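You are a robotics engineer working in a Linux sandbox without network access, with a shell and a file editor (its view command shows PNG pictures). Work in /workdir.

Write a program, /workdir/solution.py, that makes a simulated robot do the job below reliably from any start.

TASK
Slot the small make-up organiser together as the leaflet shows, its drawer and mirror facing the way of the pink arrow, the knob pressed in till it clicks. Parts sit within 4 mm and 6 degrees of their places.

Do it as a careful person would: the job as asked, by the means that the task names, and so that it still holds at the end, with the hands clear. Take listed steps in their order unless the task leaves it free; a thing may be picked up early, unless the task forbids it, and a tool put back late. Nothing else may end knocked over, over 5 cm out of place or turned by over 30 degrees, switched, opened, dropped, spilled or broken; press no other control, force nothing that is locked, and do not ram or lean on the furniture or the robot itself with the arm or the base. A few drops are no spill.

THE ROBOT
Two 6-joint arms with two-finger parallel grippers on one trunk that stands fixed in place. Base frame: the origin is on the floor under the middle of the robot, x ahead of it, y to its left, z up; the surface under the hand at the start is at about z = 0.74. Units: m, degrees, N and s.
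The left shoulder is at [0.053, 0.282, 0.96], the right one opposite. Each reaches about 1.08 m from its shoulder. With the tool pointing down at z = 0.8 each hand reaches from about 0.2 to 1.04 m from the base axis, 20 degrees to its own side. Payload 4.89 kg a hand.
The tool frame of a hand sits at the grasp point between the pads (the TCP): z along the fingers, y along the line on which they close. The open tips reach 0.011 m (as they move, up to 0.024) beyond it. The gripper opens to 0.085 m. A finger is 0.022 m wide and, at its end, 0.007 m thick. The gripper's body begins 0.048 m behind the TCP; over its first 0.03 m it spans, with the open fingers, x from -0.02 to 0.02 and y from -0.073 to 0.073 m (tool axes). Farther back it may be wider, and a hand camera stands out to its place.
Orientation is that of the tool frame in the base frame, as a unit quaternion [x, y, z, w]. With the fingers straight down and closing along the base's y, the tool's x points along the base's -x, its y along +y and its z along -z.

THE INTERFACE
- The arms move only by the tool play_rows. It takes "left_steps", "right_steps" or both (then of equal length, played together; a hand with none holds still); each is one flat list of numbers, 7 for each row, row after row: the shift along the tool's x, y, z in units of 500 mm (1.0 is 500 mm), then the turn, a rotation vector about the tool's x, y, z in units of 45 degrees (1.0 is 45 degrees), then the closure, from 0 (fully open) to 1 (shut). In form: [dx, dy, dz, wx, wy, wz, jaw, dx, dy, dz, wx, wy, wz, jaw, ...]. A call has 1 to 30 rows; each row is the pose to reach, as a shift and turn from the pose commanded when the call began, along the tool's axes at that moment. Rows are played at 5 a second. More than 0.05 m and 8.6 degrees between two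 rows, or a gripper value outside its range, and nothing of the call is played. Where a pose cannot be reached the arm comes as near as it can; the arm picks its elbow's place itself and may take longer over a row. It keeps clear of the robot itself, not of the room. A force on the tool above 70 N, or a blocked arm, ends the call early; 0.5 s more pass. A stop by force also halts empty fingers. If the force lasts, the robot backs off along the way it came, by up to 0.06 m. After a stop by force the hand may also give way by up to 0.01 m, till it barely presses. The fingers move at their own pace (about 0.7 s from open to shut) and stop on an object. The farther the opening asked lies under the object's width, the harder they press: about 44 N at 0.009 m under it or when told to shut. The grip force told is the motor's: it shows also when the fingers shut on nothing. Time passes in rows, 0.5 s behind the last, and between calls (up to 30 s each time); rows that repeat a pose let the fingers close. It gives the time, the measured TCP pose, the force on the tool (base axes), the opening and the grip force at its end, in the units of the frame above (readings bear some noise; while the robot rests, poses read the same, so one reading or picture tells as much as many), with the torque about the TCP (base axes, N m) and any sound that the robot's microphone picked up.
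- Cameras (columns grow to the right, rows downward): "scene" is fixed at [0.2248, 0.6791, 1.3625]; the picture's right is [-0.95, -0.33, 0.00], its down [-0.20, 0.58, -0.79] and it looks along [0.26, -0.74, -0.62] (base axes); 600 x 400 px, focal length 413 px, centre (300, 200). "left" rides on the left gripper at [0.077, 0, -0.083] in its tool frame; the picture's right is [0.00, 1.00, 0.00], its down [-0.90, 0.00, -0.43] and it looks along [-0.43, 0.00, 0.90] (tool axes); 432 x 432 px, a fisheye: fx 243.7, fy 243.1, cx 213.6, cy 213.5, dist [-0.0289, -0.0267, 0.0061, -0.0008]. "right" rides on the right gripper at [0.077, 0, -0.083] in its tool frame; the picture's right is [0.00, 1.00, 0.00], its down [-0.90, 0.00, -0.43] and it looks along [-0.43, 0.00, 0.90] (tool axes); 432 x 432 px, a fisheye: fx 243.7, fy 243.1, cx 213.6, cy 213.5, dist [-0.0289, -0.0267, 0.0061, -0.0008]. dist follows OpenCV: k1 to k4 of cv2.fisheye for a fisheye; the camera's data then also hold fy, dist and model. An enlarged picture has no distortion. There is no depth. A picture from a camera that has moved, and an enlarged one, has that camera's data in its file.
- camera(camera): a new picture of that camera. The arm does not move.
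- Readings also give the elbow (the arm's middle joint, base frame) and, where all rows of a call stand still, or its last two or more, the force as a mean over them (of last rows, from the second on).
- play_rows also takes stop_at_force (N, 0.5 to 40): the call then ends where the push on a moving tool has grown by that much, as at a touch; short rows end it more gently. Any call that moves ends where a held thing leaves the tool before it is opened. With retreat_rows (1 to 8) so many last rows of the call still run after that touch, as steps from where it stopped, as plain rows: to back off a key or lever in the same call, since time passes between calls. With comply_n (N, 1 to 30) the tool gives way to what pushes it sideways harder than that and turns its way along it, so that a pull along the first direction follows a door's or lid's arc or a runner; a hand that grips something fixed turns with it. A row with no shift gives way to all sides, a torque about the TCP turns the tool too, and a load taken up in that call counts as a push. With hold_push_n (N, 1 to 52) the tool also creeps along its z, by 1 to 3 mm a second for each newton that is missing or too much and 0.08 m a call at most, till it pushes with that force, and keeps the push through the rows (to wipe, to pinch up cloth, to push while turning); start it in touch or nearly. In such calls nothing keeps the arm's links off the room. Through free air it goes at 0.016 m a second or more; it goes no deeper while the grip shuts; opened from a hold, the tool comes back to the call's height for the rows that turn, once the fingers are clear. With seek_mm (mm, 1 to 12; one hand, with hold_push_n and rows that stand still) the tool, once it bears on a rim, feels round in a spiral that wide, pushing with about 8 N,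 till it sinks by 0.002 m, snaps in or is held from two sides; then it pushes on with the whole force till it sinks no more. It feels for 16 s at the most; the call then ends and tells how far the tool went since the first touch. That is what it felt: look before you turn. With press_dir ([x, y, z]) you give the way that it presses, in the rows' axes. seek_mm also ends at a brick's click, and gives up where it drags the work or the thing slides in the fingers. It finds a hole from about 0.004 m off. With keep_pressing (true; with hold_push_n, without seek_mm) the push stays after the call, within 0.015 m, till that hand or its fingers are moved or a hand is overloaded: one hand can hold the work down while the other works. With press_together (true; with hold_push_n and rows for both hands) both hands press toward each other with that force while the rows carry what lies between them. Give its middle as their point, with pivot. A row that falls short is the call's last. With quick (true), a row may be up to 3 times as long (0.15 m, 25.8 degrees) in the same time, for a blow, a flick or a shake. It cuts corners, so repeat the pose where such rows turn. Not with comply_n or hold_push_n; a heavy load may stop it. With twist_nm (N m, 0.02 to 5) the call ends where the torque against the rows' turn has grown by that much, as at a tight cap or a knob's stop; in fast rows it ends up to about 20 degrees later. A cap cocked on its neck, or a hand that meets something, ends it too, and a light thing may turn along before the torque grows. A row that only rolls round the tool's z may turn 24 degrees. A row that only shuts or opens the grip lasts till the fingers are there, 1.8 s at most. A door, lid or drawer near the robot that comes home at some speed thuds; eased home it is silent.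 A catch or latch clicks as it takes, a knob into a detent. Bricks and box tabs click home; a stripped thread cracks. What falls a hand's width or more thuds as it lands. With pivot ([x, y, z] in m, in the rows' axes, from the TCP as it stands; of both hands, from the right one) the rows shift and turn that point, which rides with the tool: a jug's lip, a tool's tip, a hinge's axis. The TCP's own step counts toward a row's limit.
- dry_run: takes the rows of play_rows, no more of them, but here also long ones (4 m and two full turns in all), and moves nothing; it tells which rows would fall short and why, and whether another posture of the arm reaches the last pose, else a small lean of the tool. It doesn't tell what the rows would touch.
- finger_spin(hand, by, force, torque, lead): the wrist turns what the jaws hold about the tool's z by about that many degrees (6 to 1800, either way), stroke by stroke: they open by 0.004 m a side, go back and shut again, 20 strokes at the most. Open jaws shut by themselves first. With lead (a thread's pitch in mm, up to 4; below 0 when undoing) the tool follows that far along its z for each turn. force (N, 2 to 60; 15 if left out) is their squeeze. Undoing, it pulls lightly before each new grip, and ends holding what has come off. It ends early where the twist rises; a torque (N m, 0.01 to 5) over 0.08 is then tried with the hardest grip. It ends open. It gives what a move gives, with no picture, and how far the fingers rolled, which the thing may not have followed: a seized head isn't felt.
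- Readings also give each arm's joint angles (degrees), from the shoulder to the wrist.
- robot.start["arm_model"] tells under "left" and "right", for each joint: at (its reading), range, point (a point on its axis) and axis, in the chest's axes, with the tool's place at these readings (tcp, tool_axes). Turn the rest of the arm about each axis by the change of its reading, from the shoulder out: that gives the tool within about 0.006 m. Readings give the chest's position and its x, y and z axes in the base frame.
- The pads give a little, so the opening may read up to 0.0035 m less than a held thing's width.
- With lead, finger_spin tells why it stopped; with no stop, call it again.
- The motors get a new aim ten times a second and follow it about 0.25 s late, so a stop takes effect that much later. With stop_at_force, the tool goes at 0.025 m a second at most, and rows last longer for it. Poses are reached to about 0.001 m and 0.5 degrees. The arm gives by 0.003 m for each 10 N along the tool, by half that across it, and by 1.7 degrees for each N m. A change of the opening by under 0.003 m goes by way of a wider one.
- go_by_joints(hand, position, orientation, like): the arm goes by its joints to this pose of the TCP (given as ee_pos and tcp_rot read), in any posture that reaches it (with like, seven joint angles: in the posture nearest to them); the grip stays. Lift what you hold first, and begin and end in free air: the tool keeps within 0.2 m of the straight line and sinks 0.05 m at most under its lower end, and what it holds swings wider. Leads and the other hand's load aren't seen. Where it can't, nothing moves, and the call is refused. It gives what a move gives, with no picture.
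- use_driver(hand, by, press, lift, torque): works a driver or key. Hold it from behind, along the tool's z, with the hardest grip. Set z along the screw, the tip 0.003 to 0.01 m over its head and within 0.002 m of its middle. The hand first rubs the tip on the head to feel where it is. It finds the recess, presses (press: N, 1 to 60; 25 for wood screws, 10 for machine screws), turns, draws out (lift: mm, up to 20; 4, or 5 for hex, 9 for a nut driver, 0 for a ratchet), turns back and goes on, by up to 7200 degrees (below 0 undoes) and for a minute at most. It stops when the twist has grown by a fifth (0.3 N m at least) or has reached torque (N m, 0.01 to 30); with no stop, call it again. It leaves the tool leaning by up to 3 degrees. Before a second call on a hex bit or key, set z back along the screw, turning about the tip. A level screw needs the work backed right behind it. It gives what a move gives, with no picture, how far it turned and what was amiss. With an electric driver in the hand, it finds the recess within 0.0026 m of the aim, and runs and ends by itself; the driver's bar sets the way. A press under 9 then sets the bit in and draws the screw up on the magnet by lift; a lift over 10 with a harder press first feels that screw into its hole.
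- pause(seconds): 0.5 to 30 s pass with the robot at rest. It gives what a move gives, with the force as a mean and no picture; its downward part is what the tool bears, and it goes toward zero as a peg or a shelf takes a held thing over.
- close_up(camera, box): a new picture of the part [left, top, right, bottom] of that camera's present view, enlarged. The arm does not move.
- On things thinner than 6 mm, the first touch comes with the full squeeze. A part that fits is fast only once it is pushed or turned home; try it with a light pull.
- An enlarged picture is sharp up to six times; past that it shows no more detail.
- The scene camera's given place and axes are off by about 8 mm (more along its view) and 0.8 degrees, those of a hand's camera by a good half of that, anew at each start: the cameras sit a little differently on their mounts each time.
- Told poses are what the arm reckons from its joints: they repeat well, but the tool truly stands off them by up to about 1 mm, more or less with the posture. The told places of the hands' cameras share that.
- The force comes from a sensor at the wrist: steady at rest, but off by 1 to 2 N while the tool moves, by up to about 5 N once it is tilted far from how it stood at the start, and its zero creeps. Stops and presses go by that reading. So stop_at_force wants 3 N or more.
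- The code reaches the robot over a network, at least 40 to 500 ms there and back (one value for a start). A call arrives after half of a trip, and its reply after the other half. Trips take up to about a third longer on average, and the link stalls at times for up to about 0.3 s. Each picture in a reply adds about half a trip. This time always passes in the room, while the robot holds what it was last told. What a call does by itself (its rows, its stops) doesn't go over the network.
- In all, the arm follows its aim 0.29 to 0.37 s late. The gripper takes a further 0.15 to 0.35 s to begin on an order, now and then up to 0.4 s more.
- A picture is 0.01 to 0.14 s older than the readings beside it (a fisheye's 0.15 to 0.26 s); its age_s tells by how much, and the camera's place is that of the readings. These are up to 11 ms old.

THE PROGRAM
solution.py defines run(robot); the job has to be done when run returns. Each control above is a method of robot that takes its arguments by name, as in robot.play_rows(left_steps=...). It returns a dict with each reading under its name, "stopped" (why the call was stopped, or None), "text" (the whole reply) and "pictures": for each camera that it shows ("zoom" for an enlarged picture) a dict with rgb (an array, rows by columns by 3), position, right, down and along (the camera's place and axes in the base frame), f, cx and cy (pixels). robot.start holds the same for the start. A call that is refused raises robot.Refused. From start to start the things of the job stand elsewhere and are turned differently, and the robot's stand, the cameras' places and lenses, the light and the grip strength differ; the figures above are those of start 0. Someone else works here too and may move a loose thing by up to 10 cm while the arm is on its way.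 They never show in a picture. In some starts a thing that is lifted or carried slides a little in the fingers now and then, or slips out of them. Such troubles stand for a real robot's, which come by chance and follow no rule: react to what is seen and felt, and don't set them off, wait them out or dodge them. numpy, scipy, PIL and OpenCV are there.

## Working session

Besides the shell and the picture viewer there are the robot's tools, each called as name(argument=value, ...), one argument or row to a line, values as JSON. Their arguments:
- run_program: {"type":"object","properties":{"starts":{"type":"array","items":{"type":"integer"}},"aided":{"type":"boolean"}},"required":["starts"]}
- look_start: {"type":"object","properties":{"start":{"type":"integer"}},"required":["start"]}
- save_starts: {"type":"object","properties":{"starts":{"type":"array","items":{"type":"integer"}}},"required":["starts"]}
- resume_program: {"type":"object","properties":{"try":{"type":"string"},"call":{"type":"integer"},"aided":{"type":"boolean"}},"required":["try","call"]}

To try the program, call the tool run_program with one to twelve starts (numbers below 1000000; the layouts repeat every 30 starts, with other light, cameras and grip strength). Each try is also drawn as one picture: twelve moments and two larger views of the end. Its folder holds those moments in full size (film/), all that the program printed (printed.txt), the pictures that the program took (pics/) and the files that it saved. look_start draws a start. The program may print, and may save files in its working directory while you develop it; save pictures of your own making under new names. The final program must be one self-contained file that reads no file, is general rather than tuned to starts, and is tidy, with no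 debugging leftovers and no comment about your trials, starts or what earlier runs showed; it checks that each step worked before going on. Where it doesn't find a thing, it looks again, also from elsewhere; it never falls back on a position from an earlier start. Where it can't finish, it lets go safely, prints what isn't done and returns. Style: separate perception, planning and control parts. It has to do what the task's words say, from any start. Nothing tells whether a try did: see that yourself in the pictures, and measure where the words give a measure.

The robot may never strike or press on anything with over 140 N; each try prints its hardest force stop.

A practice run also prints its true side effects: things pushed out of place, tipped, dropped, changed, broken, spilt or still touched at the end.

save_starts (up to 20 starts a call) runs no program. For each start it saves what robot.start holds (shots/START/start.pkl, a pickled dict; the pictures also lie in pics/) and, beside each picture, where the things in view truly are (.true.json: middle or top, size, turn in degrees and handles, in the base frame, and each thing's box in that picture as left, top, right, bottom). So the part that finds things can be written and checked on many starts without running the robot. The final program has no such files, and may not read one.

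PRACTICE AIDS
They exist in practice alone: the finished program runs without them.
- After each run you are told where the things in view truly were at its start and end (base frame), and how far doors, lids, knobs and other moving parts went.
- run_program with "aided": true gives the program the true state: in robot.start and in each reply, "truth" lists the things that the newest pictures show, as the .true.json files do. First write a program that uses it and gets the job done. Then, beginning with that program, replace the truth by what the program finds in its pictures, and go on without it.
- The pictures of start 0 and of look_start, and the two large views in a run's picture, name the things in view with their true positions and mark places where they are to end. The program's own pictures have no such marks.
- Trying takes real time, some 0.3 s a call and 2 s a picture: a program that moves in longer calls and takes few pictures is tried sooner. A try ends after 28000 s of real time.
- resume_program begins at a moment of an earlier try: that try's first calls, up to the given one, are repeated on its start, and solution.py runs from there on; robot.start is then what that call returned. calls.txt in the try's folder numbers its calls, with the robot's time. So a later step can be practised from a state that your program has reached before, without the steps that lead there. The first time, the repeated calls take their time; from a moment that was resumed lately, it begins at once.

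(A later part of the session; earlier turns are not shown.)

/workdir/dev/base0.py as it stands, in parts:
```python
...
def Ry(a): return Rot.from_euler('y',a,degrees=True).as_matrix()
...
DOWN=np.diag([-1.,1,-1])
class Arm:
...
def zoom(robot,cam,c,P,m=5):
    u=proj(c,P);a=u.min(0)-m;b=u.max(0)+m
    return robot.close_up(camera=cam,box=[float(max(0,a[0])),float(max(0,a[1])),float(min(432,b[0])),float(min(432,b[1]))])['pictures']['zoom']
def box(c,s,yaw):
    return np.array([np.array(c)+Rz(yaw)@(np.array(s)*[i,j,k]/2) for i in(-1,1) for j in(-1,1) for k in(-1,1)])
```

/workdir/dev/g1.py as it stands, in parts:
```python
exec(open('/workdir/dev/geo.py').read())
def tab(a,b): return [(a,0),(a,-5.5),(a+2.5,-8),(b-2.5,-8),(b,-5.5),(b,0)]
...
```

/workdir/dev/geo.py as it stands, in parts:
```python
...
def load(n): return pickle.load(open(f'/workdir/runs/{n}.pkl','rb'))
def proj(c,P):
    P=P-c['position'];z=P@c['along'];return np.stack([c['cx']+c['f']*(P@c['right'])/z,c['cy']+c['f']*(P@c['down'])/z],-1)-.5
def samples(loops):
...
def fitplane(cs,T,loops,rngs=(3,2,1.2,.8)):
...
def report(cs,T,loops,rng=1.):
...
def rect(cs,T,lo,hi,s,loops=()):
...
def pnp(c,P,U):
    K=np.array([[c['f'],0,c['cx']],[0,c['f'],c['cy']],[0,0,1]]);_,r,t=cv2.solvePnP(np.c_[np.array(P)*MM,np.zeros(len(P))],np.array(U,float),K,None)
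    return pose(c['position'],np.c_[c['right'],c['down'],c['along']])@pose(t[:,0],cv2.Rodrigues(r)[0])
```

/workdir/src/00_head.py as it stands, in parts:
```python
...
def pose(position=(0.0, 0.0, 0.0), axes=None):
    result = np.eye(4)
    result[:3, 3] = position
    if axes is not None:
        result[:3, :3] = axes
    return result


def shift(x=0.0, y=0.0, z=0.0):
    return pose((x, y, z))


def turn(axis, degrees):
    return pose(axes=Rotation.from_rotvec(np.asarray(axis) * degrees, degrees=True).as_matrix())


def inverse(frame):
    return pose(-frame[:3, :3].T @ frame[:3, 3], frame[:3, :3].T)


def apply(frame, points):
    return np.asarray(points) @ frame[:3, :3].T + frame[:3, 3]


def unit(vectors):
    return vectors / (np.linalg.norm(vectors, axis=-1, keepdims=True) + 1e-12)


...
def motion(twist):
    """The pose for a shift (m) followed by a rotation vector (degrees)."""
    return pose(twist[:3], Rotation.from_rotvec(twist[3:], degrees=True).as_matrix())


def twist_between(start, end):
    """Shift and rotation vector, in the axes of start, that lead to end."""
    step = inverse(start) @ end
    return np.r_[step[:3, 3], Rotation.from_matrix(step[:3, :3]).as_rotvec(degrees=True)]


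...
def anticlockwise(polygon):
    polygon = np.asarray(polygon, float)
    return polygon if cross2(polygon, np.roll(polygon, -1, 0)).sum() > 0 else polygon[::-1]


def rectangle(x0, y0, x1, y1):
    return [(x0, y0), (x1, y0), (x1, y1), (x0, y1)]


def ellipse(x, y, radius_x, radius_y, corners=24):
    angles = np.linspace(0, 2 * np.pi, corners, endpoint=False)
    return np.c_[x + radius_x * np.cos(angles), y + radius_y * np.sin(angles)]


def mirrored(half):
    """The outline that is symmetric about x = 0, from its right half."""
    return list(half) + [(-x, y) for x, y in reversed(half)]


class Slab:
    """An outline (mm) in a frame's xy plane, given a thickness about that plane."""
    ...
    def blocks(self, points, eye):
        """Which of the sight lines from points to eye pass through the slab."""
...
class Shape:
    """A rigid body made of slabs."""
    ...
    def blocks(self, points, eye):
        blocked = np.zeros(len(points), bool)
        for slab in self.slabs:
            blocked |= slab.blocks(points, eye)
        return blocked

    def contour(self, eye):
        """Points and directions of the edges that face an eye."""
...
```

View /workdir/pics/m.png

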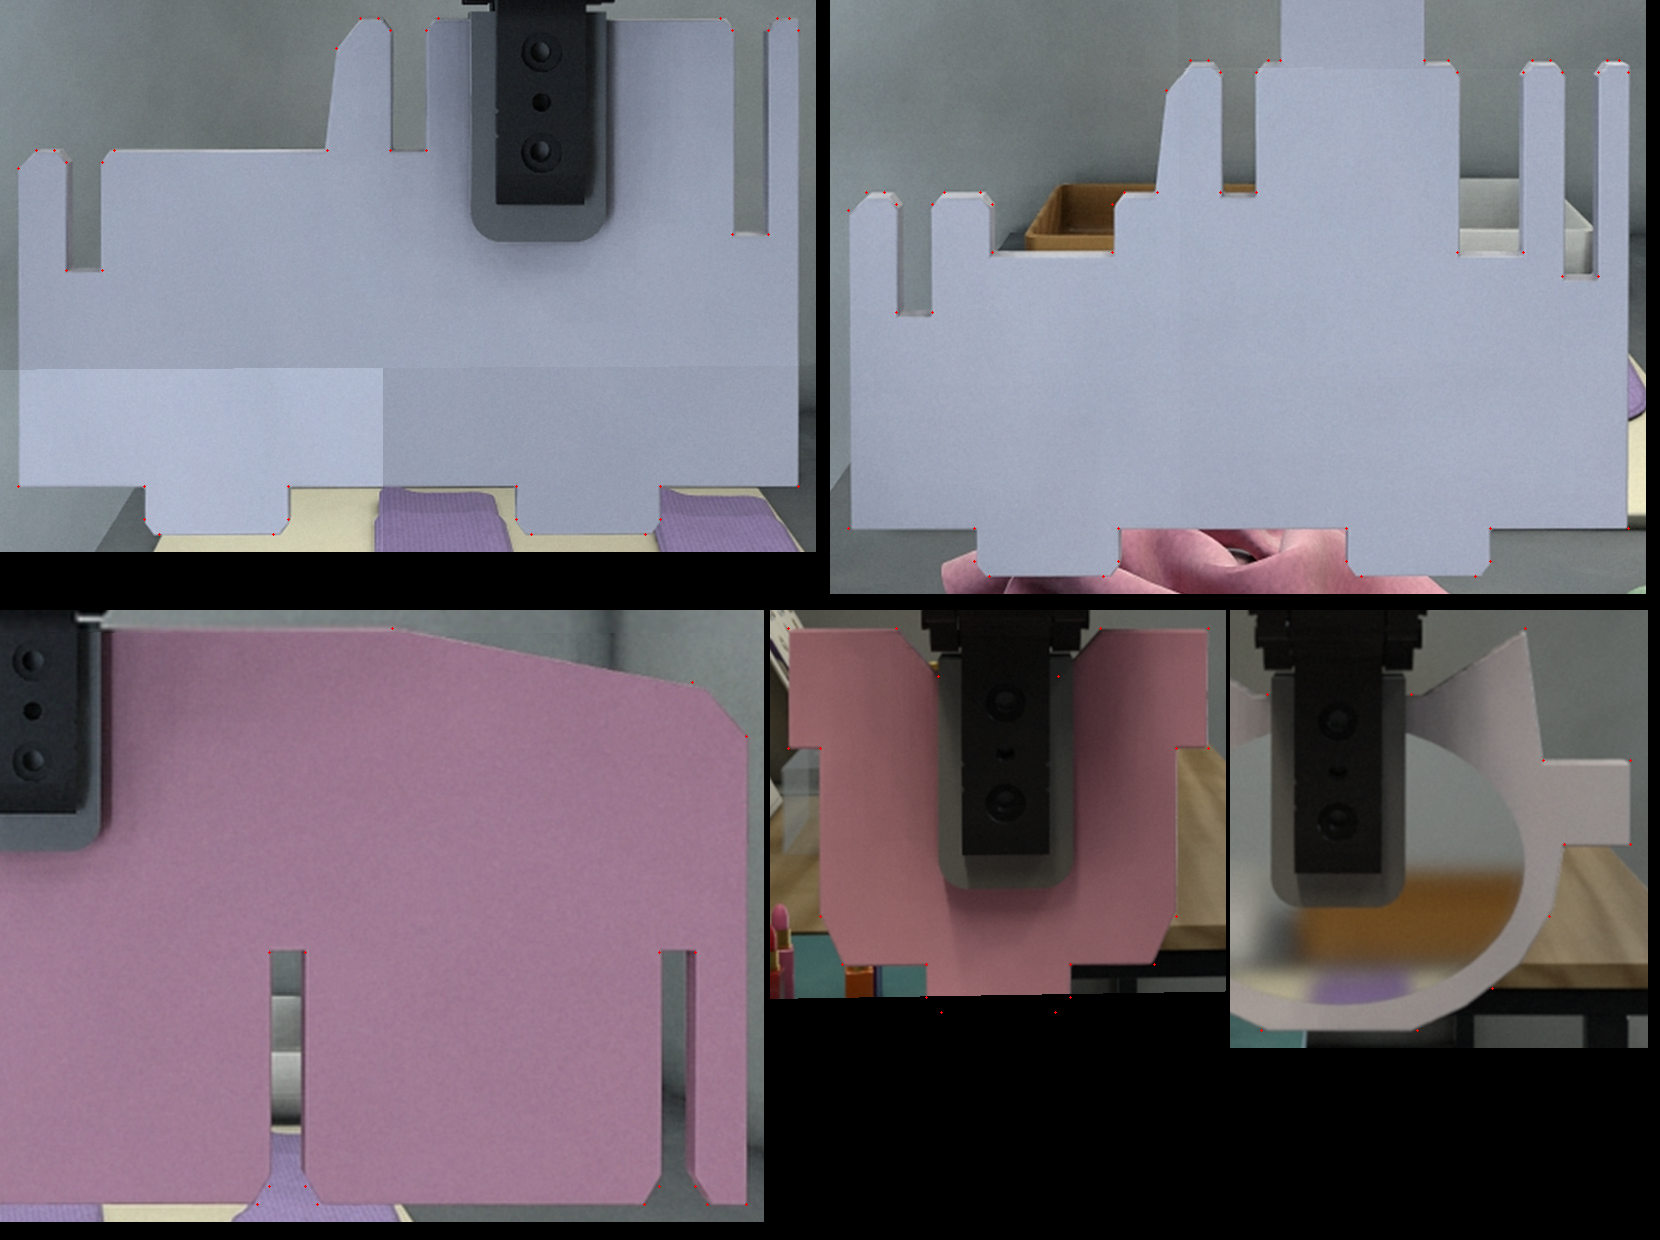

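```bash
cd /workdir; cat > dev/g2.py <<'E'
exec(open('/workdir/dev/geo.py').read())
import glob
fl=[anticlockwise(rectangle(-120,-70,120,70))]
for x in (-107.5,-42.5,42.5,107.5):
    for y in (-32,30): fl.append(anticlockwise(rectangle(x-2.9,y-12.5,x+2.9,y+12.5))[::-1])
for x in (-75,75):
    for y in (-54,0): fl.append(anticlockwise(rectangle(x-12.5,y-2.9,x+12.5,y+2.9))[::-1])
fl.append(anticlockwise([(-9.5,-56),(9.5,-56),(0,-67)]))
cs=[load('006_start0/cal_left0')]+[load(f[14:-4]) for f in glob.glob(f'/workdir/runs/006_start0/fl*.pkl')]
best=None
T=fitplane(cs[:1],shift(.4,-.022,.75)@turn(Z,-94),fl[:1],(8,4,2))
T=fitplane(cs[1:],T,fl,(2,1.2,.8));print(T[:3,3],Rotation.from_matrix(T[:3,:3]).as_euler('ZYX',degrees=True));report(cs[1:],T,fl)
a=rect(cs,T,(-15,-73),(123,73),6,fl)
c=load('005_start0/p11')
cov=mirrored([(39.2,-59.5),(39.2,-36),(45,-36),(45,-16),(39.2,-16),(39.2,43),(45,43),(45,53),(39.2,53),(39.2,59.5)])
P=[(-39.2,-59.5),(39.2,-59.5),(39.2,59.5),(-39.2,59.5)];U=[(402,247),(351,40),(40,170),(134,339)]
T=pnp(c,P,U);print(T[:3,3],Rotation.from_matrix(T[:3,:3]).as_euler('ZYX',degrees=True))
T=fitplane([c],T,[cov],(1,.8));print(T[:3,3],Rotation.from_matrix(T[:3,:3]).as_euler('ZYX',degrees=True));report([c],T,[cov],2.5)
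b=rect([c],T,(-50,-65),(50,65),4,[cov])
def back(c,T,u,z):
    d=c['along']+c['right']*(u[0]-c['cx'])/c['f']+c['down']*(u[1]-c['cy'])/c['f'];I=inverse(T);o=apply(I,c['position']);d=I[:3,:3]@d;return ((o+d*(z-o[2])/d[2])*1000).round(1)
print('cover knob',[back(c,T,(250,217),z) for z in (.014,.016,.018)],back(c,T,(228,217),.016))
c=load('005_start0/q10');T=shift(.31,-.211,.74)@turn(Z,-96)
for u in [(46,101),(387,129),(46,116),(384,142),(50,118),(375,142),(58,385),(283,394),(69,376),(273,384),(66,120),(358,142)]: print(u,back(c,T,u,.0435),back(c,T,u,.04))
W=np.zeros((880,1720,3),np.uint8);W[:a.shape[0],:a.shape[1]]=a;W[:b.shape[0],840:840+b.shape[1]]=b
W[:432,1280:1712]=np.clip(cv2.imread('/workdir/runs/005_start0/p10.png')*1.5,0,255)
W[440:872,1280:1712]=np.clip(cv2.imread('/workdir/runs/006_start0/face3_11.png')*1.5,0,255)
cv2.imwrite('/workdir/pics/m.png',W)
E
python3 dev/g2.py; python3 - <<'E'
import json
for s in range(30):
    T=json.load(open(f'/workdir/shots/{s}/pics/000_scene.true.json'))['things']
    o=[]
    for grp in (('low white side','tall white wall'),('pink pocket front','lilac divider','cat-ear mirror')):
        o.append(' '.join(f"{t['name'][:2]}{t['yaw']:.0f}/{t['tilt']}" for t in sorted([t for t in T if t['name'] in grp],key=lambda t:t['centre'][0])))
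    print(s,o)
E
```

```text
[ 0.39438444 -0.022109    0.76555859] [-94.10468989  -0.39819264   0.35107966]
y-70:-70.00 x120:120.00 y70:70.00 x-120:-120.35 y-19.5:-19.60 x-104.6:-105.30 y-44.5:-43.90 x-110.4:-110.50 y42.5:42.15 x-104.6:-105.25 y17.5:17.90 x-110.4:-110.40 y-19.5:-19.68 x-39.6:-40.00 y-44.5:-43.85 x-45.4:-45.25 y42.5:42.07 x-39.6:-40.10 y17.5:17.95 x-45.4:-45.30 y-19.5:-19.73 x45.4:44.75 y-44.5:-43.88 x39.6:39.65 y42.5:42.12 x45.4:44.65 y17.5:17.90 x39.6:39.60 y-19.5:-19.65 x110.4:109.75 y-44.5:-43.90 x104.6:104.75 y42.5:42.20 x110.4:109.67 y17.5:17.90 x104.6:104.60 y-51.1:-51.15 x-62.5:-63.15 y-56.9:-56.40 x-87.5:-87.40 y2.9:2.87 x-62.5:-63.10 y-2.9:-2.57 x-87.5:-87.40 y-51.1:-51.28 x87.5:86.95 y-56.9:-56.52 x62.5:62.70 y2.9:2.85 x87.5:86.67 y-2.9:-2.60 x62.5:62.62 /(0,-67)+0.70 y-56:-57.00 /(-9.5,-56)+0.80
[0.27908866 0.2372742  0.75711826] [-1.58415408e+02  1.07919105e+00  6.77795558e-03]
[0.27887481 0.23687572 0.75825279] [-158.27716872    1.16626328   -0.86727613]
x39.2:39.20 y-36:-35.85 x45:44.35 y-16:-15.90 x39.2:39.30 y43:42.70 x45:44.35 y53:52.70 x39.2:39.17 y59.5:59.42 x-39.2:-40.00 y53:52.05 x-45:-45.05 y43:42.20 x-39.2:-39.70 y-16:-16.00 x-45:-44.45 y-36:-35.45 x-39.2:-39.20 y-59.5:-59.45
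cover knob [array([-1.6, -8.8, 14. ]), array([-1., -9., 16.]), array([-0.4, -9.1, 18. ])] [ 1.7 -1.8 16. ]
(46, 101) [ 38.3 -60.5  43.5] [ 39.  -58.1  40. ]
(387, 129) [-39.8 -60.6  43.5] [-41.6 -58.3  40. ]
(46, 116) [ 38.5 -56.4  43.5] [ 39.1 -53.9  40. ]
(384, 142) [-40.3 -56.9  43.5] [-42.  -54.4  40. ]
(50, 118) [ 37.6 -55.9  43.5] [ 38.2 -53.4  40. ]
(375, 142) [-38.2 -56.7  43.5] [-39.9 -54.2  40. ]
(58, 385) [38.1 54.9 43.5] [38.7 60.8 40. ]
(283, 394) [-39.   52.8  43.5] [-40.7  58.7  40. ]
(69, 376) [34.3 49.  43.5] [34.8 54.7 40. ]
(273, 384) [-34.4  47.   43.5] [-36.   52.7  40. ]
(66, 120) [ 34.  -55.7  43.5] [ 34.5 -53.2  40. ]
(358, 142) [-34.2 -56.3  43.5] [-35.8 -53.8  40. ]
0 ['lo-94/0 lo-94/0 ta-94/0 ta-94/0', 'ca-91/0 pi-91/0 pi-91/0 li-91/0 li-91/0']
1 ['lo-105/0 lo-105/0 ta-105/0 ta-105/0', 'ca-94/0 pi-94/0 pi-94/0 li-94/0 li-94/0']
2 ['lo-105/0 lo-105/0 ta-105/0 ta-105/0', 'ca-88/0 pi-88/0 pi-88/0 li-88/0 li-88/0']
3 ['lo-96/0 lo-96/0 ta-96/0 ta-96/0', 'ca-85/0 pi-85/0 pi-85/0 li-85/0 li-85/0']
4 ['lo-104/0 lo-104/0 ta-104/0 ta-104/0', 'ca-91/0 pi-91/0 pi-91/0 li-91/0 li-91/0']
5 ['lo-79/0 lo-79/0 ta-79/0 ta-79/0', 'ca-89/0 pi-89/0 pi-89/0 li-89/0 li-89/0']
6 ['lo-89/0 lo-89/0 ta-89/0 ta-89/0', 'ca-90/0 pi-90/0 pi-90/0 li-90/0 li-90/0']
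7 ['lo-83/0 lo-83/0 ta-83/0 ta-83/0', 'ca-87/0 pi-87/0 pi-87/0 li-87/0 li-87/0']
8 ['lo-92/0 lo-92/0 ta-92/0 ta-92/0', 'ca-89/0 pi-89/0 pi-89/0 li-89/0 li-89/0']
9 ['lo-97/0 lo-97/0 ta-97/0 ta-97/0', 'ca-94/0 pi-94/0 pi-94/0 li-94/0 li-94/0']
10 ['lo-81/0 lo-81/0 ta-81/0 ta-81/0', 'ca-85/0 pi-85/0 pi-85/0 li-85/0 li-85/0']
11 ['lo-85/0 lo-85/0 ta-85/0 ta-85/0', 'ca-88/0 pi-88/0 pi-88/0 li-88/0 li-88/0']
12 ['lo-79/0 lo-79/0 ta-79/0 ta-79/0', 'ca-91/0 pi-91/0 pi-91/0 li-91/0 li-91/0']
13 ['lo-85/0 lo-85/0 ta-85/0 ta-85/0', 'ca-96/0 pi-96/0 pi-96/0 li-96/0 li-96/0']
14 ['lo-83/0 lo-83/0 ta-83/0 ta-83/0', 'ca-89/0 pi-89/0 pi-89/0 li-89/0 li-89/0']
15 ['lo-78/0 lo-78/0 ta-78/0 ta-78/0', 'ca-88/0 pi-88/0 pi-88/0 li-88/0 li-88/0']
16 ['lo-79/0 lo-79/0 ta-79/0 ta-79/0', 'ca-92/0 pi-92/0 pi-92/0 li-92/0 li-92/0']
17 ['lo-91/0 lo-91/0 ta-91/0 ta-91/0', 'ca-99/0 pi-99/0 pi-99/0 li-99/0 li-99/0']
18 ['lo-91/0 lo-91/0 ta-91/0 ta-91/0', 'ca-92/0 pi-92/0 pi-92/0 li-92/0 li-92/0']
19 ['lo-83/0 lo-83/0 ta-83/0 ta-83/0', 'ca-81/0 pi-81/0 pi-81/0 li-81/0 li-81/0']
20 ['lo-83/0 lo-83/0 ta-83/0 ta-83/0', 'ca-86/0 pi-86/0 pi-86/0 li-86/0 li-86/0']
21 ['lo-110/0 lo-110/0 ta-110/0 ta-110/0', 'ca-81/0 pi-81/0 pi-81/0 li-81/0 li-81/0']
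22 ['lo-91/0 lo-91/0 ta-91/0 ta-91/0', 'ca-84/0 pi-84/0 pi-84/0 li-84/0 li-84/0']
23 ['lo-93/0 lo-93/0 ta-93/0 ta-93/0', 'ca-99/0 pi-99/0 pi-99/0 li-99/0 li-99/0']
24 ['lo-109/0 lo-109/0 ta-109/0 ta-109/0', 'ca-92/0 pi-92/0 pi-92/0 li-92/0 li-92/0']
25 ['lo-99/0 lo-99/0 ta-99/0 ta-99/0', 'ca-85/0 pi-85/0 pi-85/0 li-85/0 li-85/0']
26 ['lo-85/0 lo-85/0 ta-85/0 ta-85/0', 'ca-97/0 pi-97/0 pi-97/0 li-97/0 li-97/0']
27 ['lo-94/0 lo-94/0 ta-94/0 ta-94/0', 'ca-89/0 pi-89/0 pi-89/0 li-89/0 li-89/0']
28 ['lo-97/0 lo-97/0 ta-97/0 ta-97/0', 'ca-98/0 pi-98/0 pi-98/0 li-98/0 li-98/0']
29 ['lo-97/0 lo-97/0 ta-97/0 ta-97/0', 'ca-94/0 pi-94/0 pi-94/0 li-94/0 li-94/0']
```

View /workdir/pics/m.png

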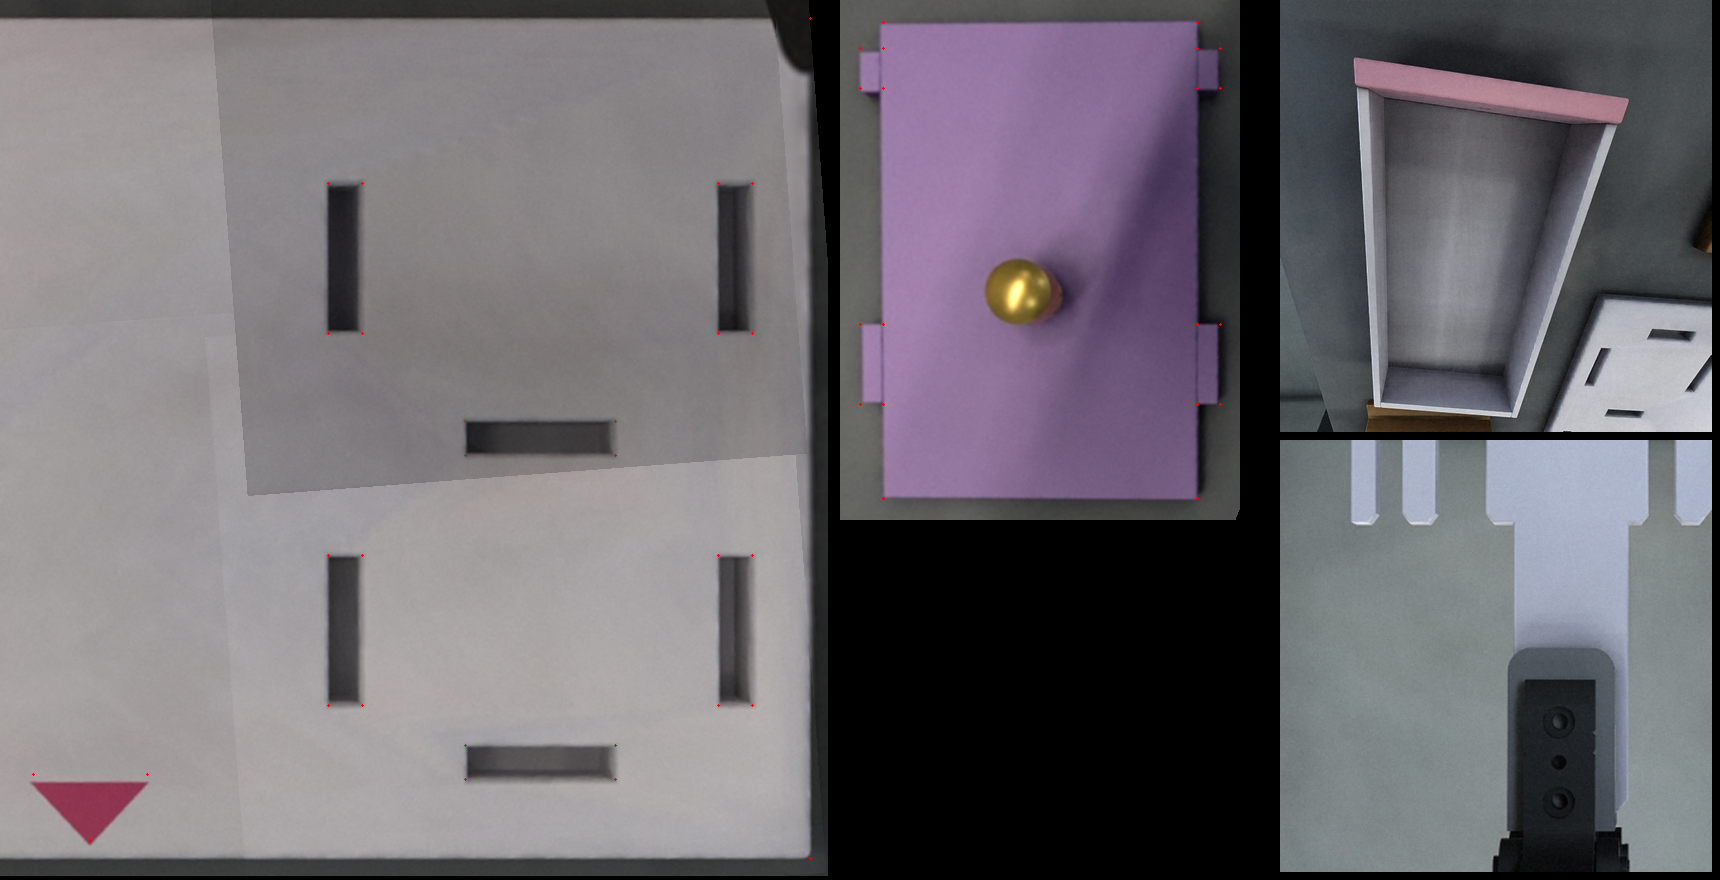

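```bash
cd /workdir; cat > src/10_parts.py <<'E'


# =============================================================================
# The parts, and their places on the organiser's floor
# (floor frame: x along it, y away from the pink arrow, z up from its top face)
# =============================================================================

TABLE_Z = 0.74
PANEL = 5
FLOOR_THICKNESS = 10 * MM
UPRIGHT = turn(X, 90)
TALL_X, LOW_X, POCKET_X = 42.5, 107.5, 75
FRONT_Y, BACK_Y, MAST_Y = -54, 57, 19


def panel(outline, marks=()):
    """A panel standing in its own xz plane; marks are on the face towards -y."""
    return Shape([Slab(outline, PANEL, UPRIGHT, marks=marks)])


def tab(middle):
    return [(middle + x, z) for x, z in ((-12, 0), (-12, -6.4), (-10.4, -8), (10.4, -8), (12, -6.4), (12, 0))]


def notch(middle, top, bottom, width=5.8):
    half = [(width / 2 + 1.8, top), (width / 2, top - 1.8), (width / 2, bottom)]
    return [(middle + x, z) for x, z in mirrored(half)]


def wall(rear_top, front_top):
    return panel([(-65, 0)] + tab(-32) + tab(30) + [(65, 0), (65, 77), (64, 78)] + notch(BACK_Y, 78, 42)
                 + rear_top + notch(0, 78, 55.7) + [(-8, 78), (-12, 73), (-13.7, 56)]
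                 + front_top + notch(FRONT_Y, 56, 35.6) + [(-62, 56), (-65, 53)])


def pocket_panel(shoulder, top):
    return panel(mirrored(tab(0)[3:] + [(25.6, 0), (29.6, 8), (29.6, shoulder), (35, shoulder)] + top))


def floor_shape():
    slots = [rectangle(side * x - 2.8, y - 12.3, side * x + 2.8, y + 12.3)
             for side in (-1, 1) for x in (TALL_X, LOW_X) for y in (-32, 30)]
    slots += [rectangle(side * POCKET_X - 12.3, y - 2.8, side * POCKET_X + 12.3, y + 2.8)
              for side in (-1, 1) for y in (FRONT_Y, 0)]
    arrow = [(-10, -57.3), (10, -57.3), (0, -68)]
    return Shape([Slab(rectangle(-120, -70, 120, 70), 10, shift(z=-5 * MM), slots, [arrow])], 4 * MM)


FLOOR = floor_shape()
LOW_SIDE = wall([], [])
TALL_WALL = wall(notch(42, 78, 46, 10.8) + [(31, 78), (31, 137.5), (28.5, 140)] + notch(MAST_Y, 140, 126)
                 + [(9.5, 140), (7, 137.5), (7, 78)], notch(-31.2, 56, 46, 20.8))
DIVIDER = pocket_panel(56, [(35, 78)])
POCKET_FRONT = pocket_panel(36, [(35, 56), (17, 56), (10, 48)])
BACK = panel(mirrored([(x + dx, z) for x in (TALL_X, LOW_X) for dx, z in
                       ((-5.7, 0), (-2.9, 4.5), (-2.9, 42.4), (2.9, 42.4), (2.9, 4.5), (5.7, 0))]
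                      + [(119, 0), (119, 78), (110, 87), (60, 96)]))
MIRROR = panel(mirrored([(13, 0), (25.7, 7), (35.2, 19), (37.7, 31), (48.5, 31), (48.5, 45), (34, 45),
                         (31.3, 67), (12.5, 56)]), marks=[ellipse(0, 27.5, 31, 23.2)])
COVER = Shape([Slab(mirrored([(39.4, -59.5), (39.4, -35.7), (44.8, -35.7), (44.8, -15.7), (39.4, -15.7),
                              (39.4, 42.5), (44.8, 42.5), (44.8, 52.5), (39.4, 52.5), (39.4, 59.5)]),
                    PANEL, shift(z=2.5 * MM))])
DRAWER = Shape([Slab(rectangle(-39, 0, 39, 43.5), PANEL, shift(y=-57 * MM) @ UPRIGHT,
                     marks=[ellipse(0, 22, 2.7, 2.7, 12)]),
                Slab(mirrored([(34, 55.5), (34, -54.5), (38, -54.5), (38, 59.5)]), 40, shift(z=20 * MM))])
E
cat > src/20_vision.py <<'E'


# =============================================================================
# Perception: fitting shapes to the edges in pictures
# =============================================================================

class Node:
    """A frame that rides on a parent frame, optionally carrying a shape."""

    def __init__(self, local, parent=None, shape=None, name=""):
        self.local, self.parent, self.shape, self.name = local, parent, shape, name

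    @property
    def world(self):
        return self.local if self.parent is None else self.parent.world @ self.local

    def rides_on(self, other):
        return self is other or (self.parent is not None and self.parent.rides_on(other))

    def attach(self, parent):
        """Change the parent and stay in place."""
        self.local = self.world if parent is None else inverse(parent.world) @ self.world
        self.parent = parent

    def corners(self):
        return apply(self.world, self.shape.corners)


def slack(x=0.0, y=0.0, z=0.0, about_x=0.0, about_y=0.0, about_z=0.0):
    """How far a node may be off, in mm and degrees along its own axes."""
    return np.array([x * MM, y * MM, z * MM, about_x, about_y, about_z])


def camera_pose(picture):
    axes = np.c_[picture["right"], picture["down"], picture["along"]]
    return pose(picture["position"], Rotation.from_matrix(axes).as_matrix())


def project(lens, points):
    """Pixels of points given in the camera's frame."""
    flat = points[..., :2]
    if lens.get("model") == "fisheye":
        radius = np.linalg.norm(flat, axis=-1, keepdims=True) + 1e-12
        angle = np.arctan2(radius, points[..., 2:])
        flat = flat / radius * angle * np.polyval([*lens["dist"][::-1], 1], np.minimum(angle, 1.3) ** 2)
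    else:
        flat = flat / np.maximum(points[..., 2:], 1e-3)
    return flat * (lens["f"], lens.get("fy", lens["f"])) + (lens["cx"] - 0.5, lens["cy"] - 0.5)


def sample(image, pixels, interpolation=cv2.INTER_LINEAR):
    """Image values at an array of pixels with at least two leading axes."""
    grid = pixels.reshape(len(pixels), -1, 2).astype(np.float32)
    values = cv2.remap(image, grid, None, interpolation, borderMode=cv2.BORDER_REPLICATE)
    return values.reshape(pixels.shape[:-1] + image.shape[2:])


class View:
    """A picture together with the node of the camera that took it."""

    def __init__(self, picture, camera):
        self.lens, self.camera = picture, camera
        self.image = cv2.GaussianBlur(picture["rgb"].astype(np.float32), (0, 0), 0.8)

    def pixels(self, points):
        return project(self.lens, apply(inverse(self.camera.world), points))

    def contains(self, pixels, border=4):
        return ((pixels > border) & (pixels < np.array(self.image.shape[1::-1]) - 1 - border)).all(-1)

    def unhidden(self, points, screens):
        """Which points lie in the picture with none of the screens before them."""
        eye = self.camera.world[:3, 3]
        seen = self.contains(self.pixels(points))
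        nearer = points + unit(eye - points) * 0.6 * MM
        for screen in screens:
            back = inverse(screen.world)
            seen[seen] = ~screen.shape.blocks(apply(back, nearer[seen]), apply(back, eye))
        return seen

    def visible_edges(self, item, screens):
        """Edge samples of an item, in its own frame, that this view shows."""
        frame = item.world
        points, directions = item.shape.contour(apply(inverse(frame), self.camera.world[:3, 3]))
        seen = self.unhidden(apply(frame, points), {item, *screens})
        return points[seen], directions[seen]

    def edge_normals(self, frame, points, directions):
        """Pixels of edge samples, and the directions across the edges there."""
        pixels = self.pixels(apply(frame, points))
        along = unit(self.pixels(apply(frame, points + directions * 0.1 * MM)) - pixels)
        return pixels, along[:, ::-1] * (1, -1)

    def contrast_across(self, pixels, normals, offsets):
        """Relative change of colour per pixel, at offsets along the normals."""
        steps = np.r_[offsets[0] - 0.5, offsets, offsets[-1] + 0.5]
        line = pixels[:, None] + steps[:, None] * normals[:, None]
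        along = (normals[:, ::-1] * (1, -1))[:, None]
        profile = sum(sample(self.image, line + k * along, cv2.INTER_CUBIC) for k in (-1.6, 0, 1.6)) / 3
        change = np.linalg.norm(profile[:, 2:] - profile[:, :-2], axis=2)
        return change / (np.linalg.norm(profile, axis=2).mean(1, keepdims=True) + 30)

    def nearest_edges(self, pixels, normals, reach):
        """Offset along each normal to the most likely edge, and its contrast."""
        offsets = np.arange(-np.ceil(reach) - 0.5, np.ceil(reach) + 0.6, 0.5)
        contrast = self.contrast_across(pixels, normals, offsets)
        before, here, after = contrast[:, :-2], contrast[:, 1:-1], contrast[:, 2:]
        peaks = np.where((here >= before) & (here > after), here, 0)
        merit = peaks / (peaks + 0.06) * np.exp(-(offsets[1:-1] / reach) ** 2)
        best = np.arange(len(pixels)), merit.argmax(1)
        fraction = 0.5 * (after[best] - before[best]) / (2 * here[best] - before[best] - after[best] + 1e-9)
        return offsets[1:-1][best[1]] + 0.5 * np.clip(fraction, -1, 1), peaks[best]


FAINTEST_EDGE = 0.012


class Fit:
    """Moves the free nodes until the items' edges lie on those in the views.

    free maps nodes to their slack; screens are the nodes that may hide edges;
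    reaches are the search distances (mm) of the successive rounds.
    """

    def __init__(self, views, items, free, screens=(), reaches=(3, 2, 1.2, 0.8)):
        self.views, self.items, self.screens = views, items, [*items, *screens]
        self.nodes = list(free)
        self.scale = np.concatenate([free[node] for node in self.nodes])
        self.origins = [node.local for node in self.nodes]
        self.state = np.zeros(len(self.scale))
        self.information = np.eye(len(self.scale))
        for reach in reaches:
            self.matches = [match for view in views for item in items
                            for match in self._match(view, item, reach * MM)]
            for _ in range(4):
                self._improve()

    def _match(self, view, item, reach):
        points, directions = view.visible_edges(item, self.screens)
        if len(points):
            pixels, normals = view.edge_normals(item.world, points, directions)
            distance = np.linalg.norm(apply(item.world, points) - view.camera.world[:3, 3], axis=1)
            reach = np.clip(reach * view.lens["f"] / np.median(distance), 2, 40)
            offsets, contrast = view.nearest_edges(pixels, normals, reach)
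            trust = np.where(contrast > FAINTEST_EDGE, contrast / (contrast + 0.03), 0)
            yield view, item, points, pixels + offsets[:, None] * normals, normals, trust, reach

    def _improve(self):
        self.information, pull = np.eye(len(self.scale)), -self.state
        for view, item, points, targets, normals, trust, reach in self.matches:
            placed = apply(item.world, points)
            pixels = view.pixels(placed)
            misses = ((targets - pixels) * normals).sum(1)
            slope = np.stack([((view.pixels(placed + axis * 1e-5) - pixels) * normals).sum(1) / 1e-5
                              for axis in (X, Y, Z)], 1)
            columns = []
            for node in self.nodes:
                frame = node.world
                sign = int(item.rides_on(node)) - int(view.camera.rides_on(node))
                lever = np.radians(np.cross(placed - frame[:3, 3], slope))
                columns += [sign * slope @ frame[:3, :3], sign * lever @ frame[:3, :3]]
            jacobian = np.hstack(columns) * self.scale
            weights = 0.5 * trust / (1 + (misses / max(0.7, 0.25 * reach)) ** 2)
            self.information = self.information + jacobian.T @ (jacobian * weights[:, None])
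            pull = pull + jacobian.T @ (weights * misses)
        self.state = self.state + np.linalg.solve(self.information, pull)
        for node, origin, twist in zip(self.nodes, self.origins, (self.state * self.scale).reshape(-1, 6)):
            node.local = origin @ motion(twist)

    def agreement(self, item=None, view=None):
        """Share of the visible edge samples that have an edge of the picture on them."""
        hits = []
        for its_view, its_item, points, targets, normals, trust, reach in self.matches:
            if item in (None, its_item) and view in (None, its_view):
                misses = ((targets - its_view.pixels(apply(its_item.world, points))) * normals).sum(1)
                hits += list((np.abs(misses) < max(1.0, 0.5 * reach)) & (trust > 0))
        return float(np.sum(hits)) / max(len(hits), 12)

    def undo(self):
        for node, origin in zip(self.nodes, self.origins):
            node.local = origin
E
cat > dev/lib.py <<'E'
import glob,pickle,sys,time,json
exec(''.join(open(f).read() for f in sorted(glob.glob('/workdir/src/*.py'))))
np.set_printoptions(precision=2,suppress=True,linewidth=200)
def load(n): return pickle.load(open(f'/workdir/runs/{n}.pkl','rb'))
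def tw(a,b): return twist_between(a,b)*[1000,1000,1000,1,1,1]
def overlay(view,items,screens=(),s=1,gain=1.4):
    im=np.clip(view.lens['rgb'][...,::-1]*gain,0,255).astype(np.uint8);im=cv2.resize(im,None,fx=s,fy=s,interpolation=cv2.INTER_CUBIC)
    for k,it in enumerate(items):
        p,d=view.visible_edges(it,[*items,*screens])
        for u in view.pixels(apply(it.world,p)):
            cv2.circle(im,tuple(int(round(x)) for x in ((u+.5)*s-.5)*16),10,[(0,0,255),(0,255,0),(255,255,0)][k%3],-1,cv2.LINE_AA,4)
    return im
def mont(ims,cols,out='/workdir/pics/m.png'):
    ims=[cv2.resize(i,ims[0].shape[1::-1]) if i.shape!=ims[0].shape else i for i in ims]
    while len(ims)%cols: ims.append(ims[0]*0)
    cv2.imwrite(out,np.vstack([np.hstack(ims[i:i+cols]) for i in range(0,len(ims),cols)]))
E
cat > dev/c1.py <<'E'
exec(open('/workdir/dev/lib.py').read())
ims=[]
for h in('left','right'):
  for sel in ([0,1,2,3,4,5],[1,2,3],[0,2,3],[0,4,5],[2,3]):
    ps=[load(f'006_start0/cal_{h}{k}') for k in sel]
    nom=[inverse(pose(*p['tcp']))@camera_pose(p) for p in ps]
    if len(sel)==6: print([tw(nom[0],n) for n in nom],nom[0][:3].round(4).tolist())
    rel=[]
    for p in ps:
        fl=Node(shift(.4,-.022,.75)@turn(Z,-94),shape=FLOOR);v=View(p,Node(camera_pose(p)))
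        t=time.time();f=Fit([v],[fl],{v.camera:slack(10,10,20,.1,.1,.5)},reaches=(15,10,6,3));f=Fit([v],[fl],{v.camera:slack(10,10,20,1,1,1)})
        rel.append(inverse(v.camera.world)@fl.world)
        if len(sel)==6:
            print(h,tw(camera_pose(p),v.camera.world),round(f.agreement(),2),round(time.time()-t,2));ims.append(overlay(v,[fl]))
    from scipy.optimize import least_squares
    def res(x):
        F=shift(.4,-.022,.75)@turn(Z,-94)@motion(np.r_[x[6:9]*MM,0,0,x[9]]);C=motion(np.r_[x[:3]*MM,x[3:6]])
        return np.r_[np.concatenate([tw(F,camera_pose(p)@C@r)/[.3,.3,.3,.1,.1,.05] for p,r in zip(ps,rel)]),x[8]/.7,x[5]/.5]
    r=least_squares(res,np.zeros(10));print(sel,r.x)
    if len(sel)==6: print(res(r.x)[:-2].reshape(-1,6)*[.3,.3,.3,.1,.1,.05])
mont(ims[:3]+ims[6:9],3)
E
python3 dev/c1.py
```

```text
[array([0., 0., 0., 0., 0., 0.]), array([ 0.26, -0.04,  0.3 ,  0.03, -0.06, -0.06]), array([-0.67,  0.57,  0.62, -0.01,  0.09, -0.04]), array([-1.18, -0.98, -0.11, -0.17,  0.01, -0.11]), array([-0.35, -0.65, -0.06, -0.06, -0.  , -0.11]), array([-0.15,  0.53,  0.15,  0.07,  0.01, -0.03])] [[-0.0008, -0.9032, -0.4292, 0.0769], [1.0, -0.0007, -0.0004, 0.0008], [0.0001, -0.4292, 0.9032, -0.0831]]
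left [-1.54  5.38 16.03  0.04  0.3  -0.08] 0.78 0.05
left [-1.4   4.97 16.1  -0.11  0.23 -0.1 ] 0.71 0.05
left [-1.59  5.61 15.87  0.18  0.17 -0.13] 0.9 0.05
left [-0.8   6.51 16.39  0.29  0.36  0.  ] 0.87 0.05
left [-1.79  5.62 16.4   0.05  0.38 -0.05] 0.89 0.05
left [-1.03  4.54 16.19 -0.1   0.11 -0.16] 0.89 0.04
[0, 1, 2, 3, 4, 5] [-1.23  5.08 16.42  0.06  0.27 -0.12 -0.26 -0.56 -0.35  0.04]
[[ 0.12  0.15 -0.04 -0.02 -0.03  0.  ]
 [-0.03  0.17 -0.17 -0.17  0.01 -0.  ]
 [ 0.14 -0.2  -0.18 -0.1   0.11 -0.  ]
 [-0.13 -0.27  0.08 -0.12 -0.23  0.03]
 [-0.13  0.14  0.17 -0.09 -0.09  0.01]
 [ 0.02  0.01  0.08 -0.23 -0.02 -0.04]]
[1, 2, 3] [-0.98  5.5  16.03  0.12  0.21  0.02 -0.28 -0.66 -0.01 -0.1 ]
[0, 2, 3] [-1.23  5.54 16.53  0.18  0.28 -0.1  -0.24 -0.7  -0.46  0.04]
[0, 4, 5] [-1.34  4.85 16.29 -0.    0.28 -0.17 -0.21 -0.41 -0.13  0.08]
[2, 3] [-1.08  6.06 16.13  0.23  0.24 -0.   -0.26 -0.8  -0.   -0.07]
[array([0., 0., 0., 0., 0., 0.]), array([ 0.11,  0.09,  0.05, -0.07, -0.02, -0.06]), array([ 0.16,  0.28,  0.36, -0.09,  0.19,  0.03]), array([-0.07,  0.2 ,  0.19, -0.22,  0.  , -0.07]), array([ 0.26,  0.25,  0.29, -0.14, -0.11,  0.03]), array([ 0.25, -0.11,  0.15, -0.01,  0.06, -0.05])] [[-0.0007, -0.9037, -0.4283, 0.0773], [1.0, 0.0, -0.0016, 0.0001], [0.0014, -0.4283, 0.9037, -0.084]]
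right [-1.37  1.77  1.8  -0.15  0.09 -0.06] 0.81 0.05
right [-1.26  1.6   2.07 -0.18  0.04  0.01] 0.77 0.05
right [-2.12  2.22  1.87 -0.05  0.04 -0.06] 0.9 0.04
right [-1.65  1.71  1.65  0.04  0.12  0.02] 0.91 0.04
right [-1.63  1.13  1.71 -0.11  0.19 -0.01] 0.91 0.04
right [-1.31  1.64  1.84 -0.25 -0.04 -0.06] 0.91 0.04
[0, 1, 2, 3, 4, 5] [-1.86  1.44  1.79 -0.12  0.07 -0.04  0.6  -0.43 -0.03  0.01]
[[ 0.04 -0.04  0.04 -0.03 -0.03 -0.03]
 [-0.11 -0.04  0.1  -0.06  0.01  0.05]
 [-0.09  0.08 -0.11 -0.04  0.06 -0.01]
 [-0.16  0.04  0.07 -0.06 -0.16  0.02]
 [ 0.28  0.12  0.04 -0.08 -0.1  -0.02]
 [ 0.05 -0.16 -0.15 -0.17 -0.03 -0.  ]]
[1, 2, 3] [-1.81  1.71  1.81 -0.06  0.06 -0.    0.47 -0.39  0.   -0.01]
[0, 2, 3] [-1.83  1.81  1.69 -0.06  0.08 -0.03  0.5  -0.38  0.09 -0.01]
[0, 4, 5] [-2.1   1.04  1.67 -0.17  0.08 -0.05  0.88 -0.55  0.04 -0.  ]
[2, 3] [-1.84  1.96  1.76 -0.01  0.07 -0.    0.47 -0.37 -0.   -0.02]
```

View /workdir/pics/m.png

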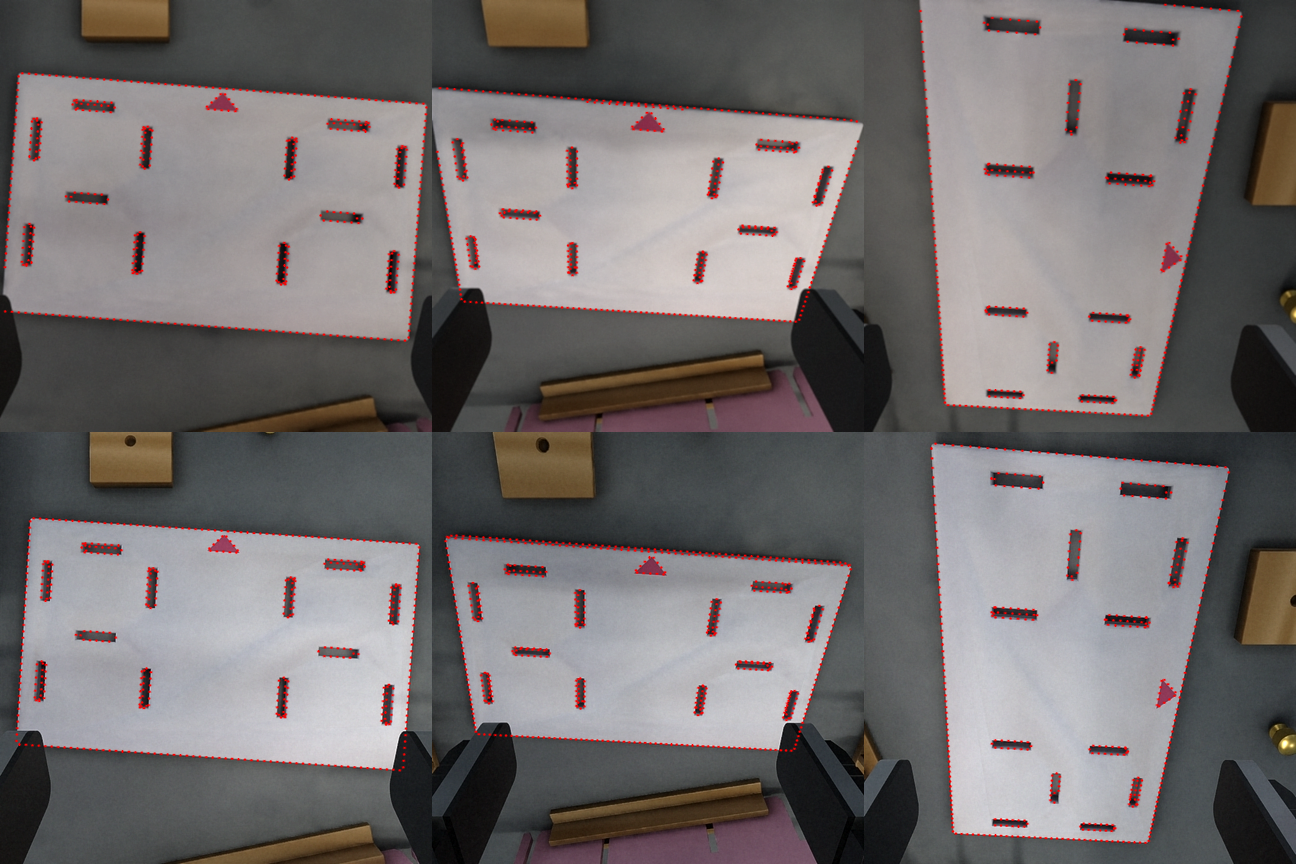

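```bash
cd /workdir; cat > dev/c2.py <<'E'
exec(open('/workdir/dev/lib.py').read())
N=pose((.077,0,-.083),np.c_[Y,[-.9033,0,-.429],[-.429,0,.9033]])
for h in('left','right'):
    A=[];F=[]
    for s in range(40):
        d=pickle.load(open(f'shots/{s}/start.pkl','rb'));p=d['pictures'][h]
        A.append(tw(N,inverse(pose(d[h+'_ee_pos'],Rotation.from_quat(d[h+'_tcp_rot']).as_matrix()))@camera_pose(p)));F.append([p['f'],p['fy'],p['cx'],p['cy'],p['rgb'].mean(),d[h+'_opening']*1000,*d[h+'_joint angles']])
    print(np.mean(A,0),np.std(A,0),np.min(F,0),np.max(F,0))
E
python3 dev/c2.py
cat dev/base0.py > solution.py; cat >> solution.py <<'E'
import time
def both(robot,L,R,tl,tr):
    D=[]
    for A,(p,Rm) in((L,tl),(R,tr)): D.append((A.R.T@(np.array(p)-A.p),Rot.from_matrix(A.R.T@Rm).as_rotvec(degrees=True)));A.p=np.array(p);A.R=Rm
    n=max(int(np.ceil(max(np.linalg.norm(d)/.048,np.linalg.norm(w)/8.4,1))) for d,w in D)
    rows=[[float(x) for i in list(range(1,n+1))+[n] for x in(*(d*i/n/.5),*(w*i/n/45),0)] for d,w in D]
    return robot.play_rows(left_steps=rows[0],right_steps=rows[1])
def run(robot):
    t0=time.time()
    L=Arm(robot,'left');R=Arm(robot,'right');log={}
    both(robot,L,R,(np.r_[L.p[0]-.03,L.p[1],1.1],DOWN),(np.r_[R.p[0]-.03,R.p[1],1.1],DOWN))
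    r=both(robot,L,R,([.54,.19,1.1],Ry(12)@DOWN),([.54,-.19,1.1],Ry(12)@DOWN));t1=time.time()
    T={}
    for h in('left','right'):
        r=robot.camera(camera=h);log[h]=r['pictures'][h]
        for t in robot.start['truth']+r['truth']: T[t['name'],tuple(t['centre'])]=t
    log['truth']=list(T.values());T={t['name']:t for t in T.values()}
    for n,h,s in(('white organiser floor','left',0),('wide panel rack','left',[.2,.2,.25]),('narrow panel rack','right',[.1,.2,.14]),('long pink back','left',0),('small organiser drawer','right',[.08,.12,.05]),('lilac drawer cover','left',0),('gold drawer knob',None,[.06,.06,.02])):
        if n not in T: continue
        t=T[n];h=h or('left' if t['centre'][1]>0 else 'right')
        log[n]=zoom(robot,h,log[h],box(t['centre'],s or t['size'],t['yaw']),14)
    log['keys']=list(r);log['t']=(t0,t1,time.time())
    pickle.dump(log,open('log.pkl','wb'))
E
```

```text
[-0.1   0.08  0.15 -0.09 -0.    0.  ] [0.45 0.65 0.61 0.06 0.06 0.06] [243.7  243.1  213.6  213.5   48.87  85.    -9.7   -1.6    0.    75.2   97.5   89.7   -9.7 ] [243.7  243.1  213.6  213.5  112.98  85.3   25.1   27.4    0.   106.5  113.1   90.1   25.1 ]
[-0.    0.46 -0.48 -0.1  -0.    0.01] [0.21 0.24 0.45 0.07 0.06 0.07] [243.7  243.1  213.6  213.5   47.52  85.   -22.7  -14.5    0.    79.5   96.8   89.9  -22.7 ] [243.7  243.1  213.6  213.5   83.47  85.3   15.3   24.2    0.   119.7  112.3   90.3   15.2 ]
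```

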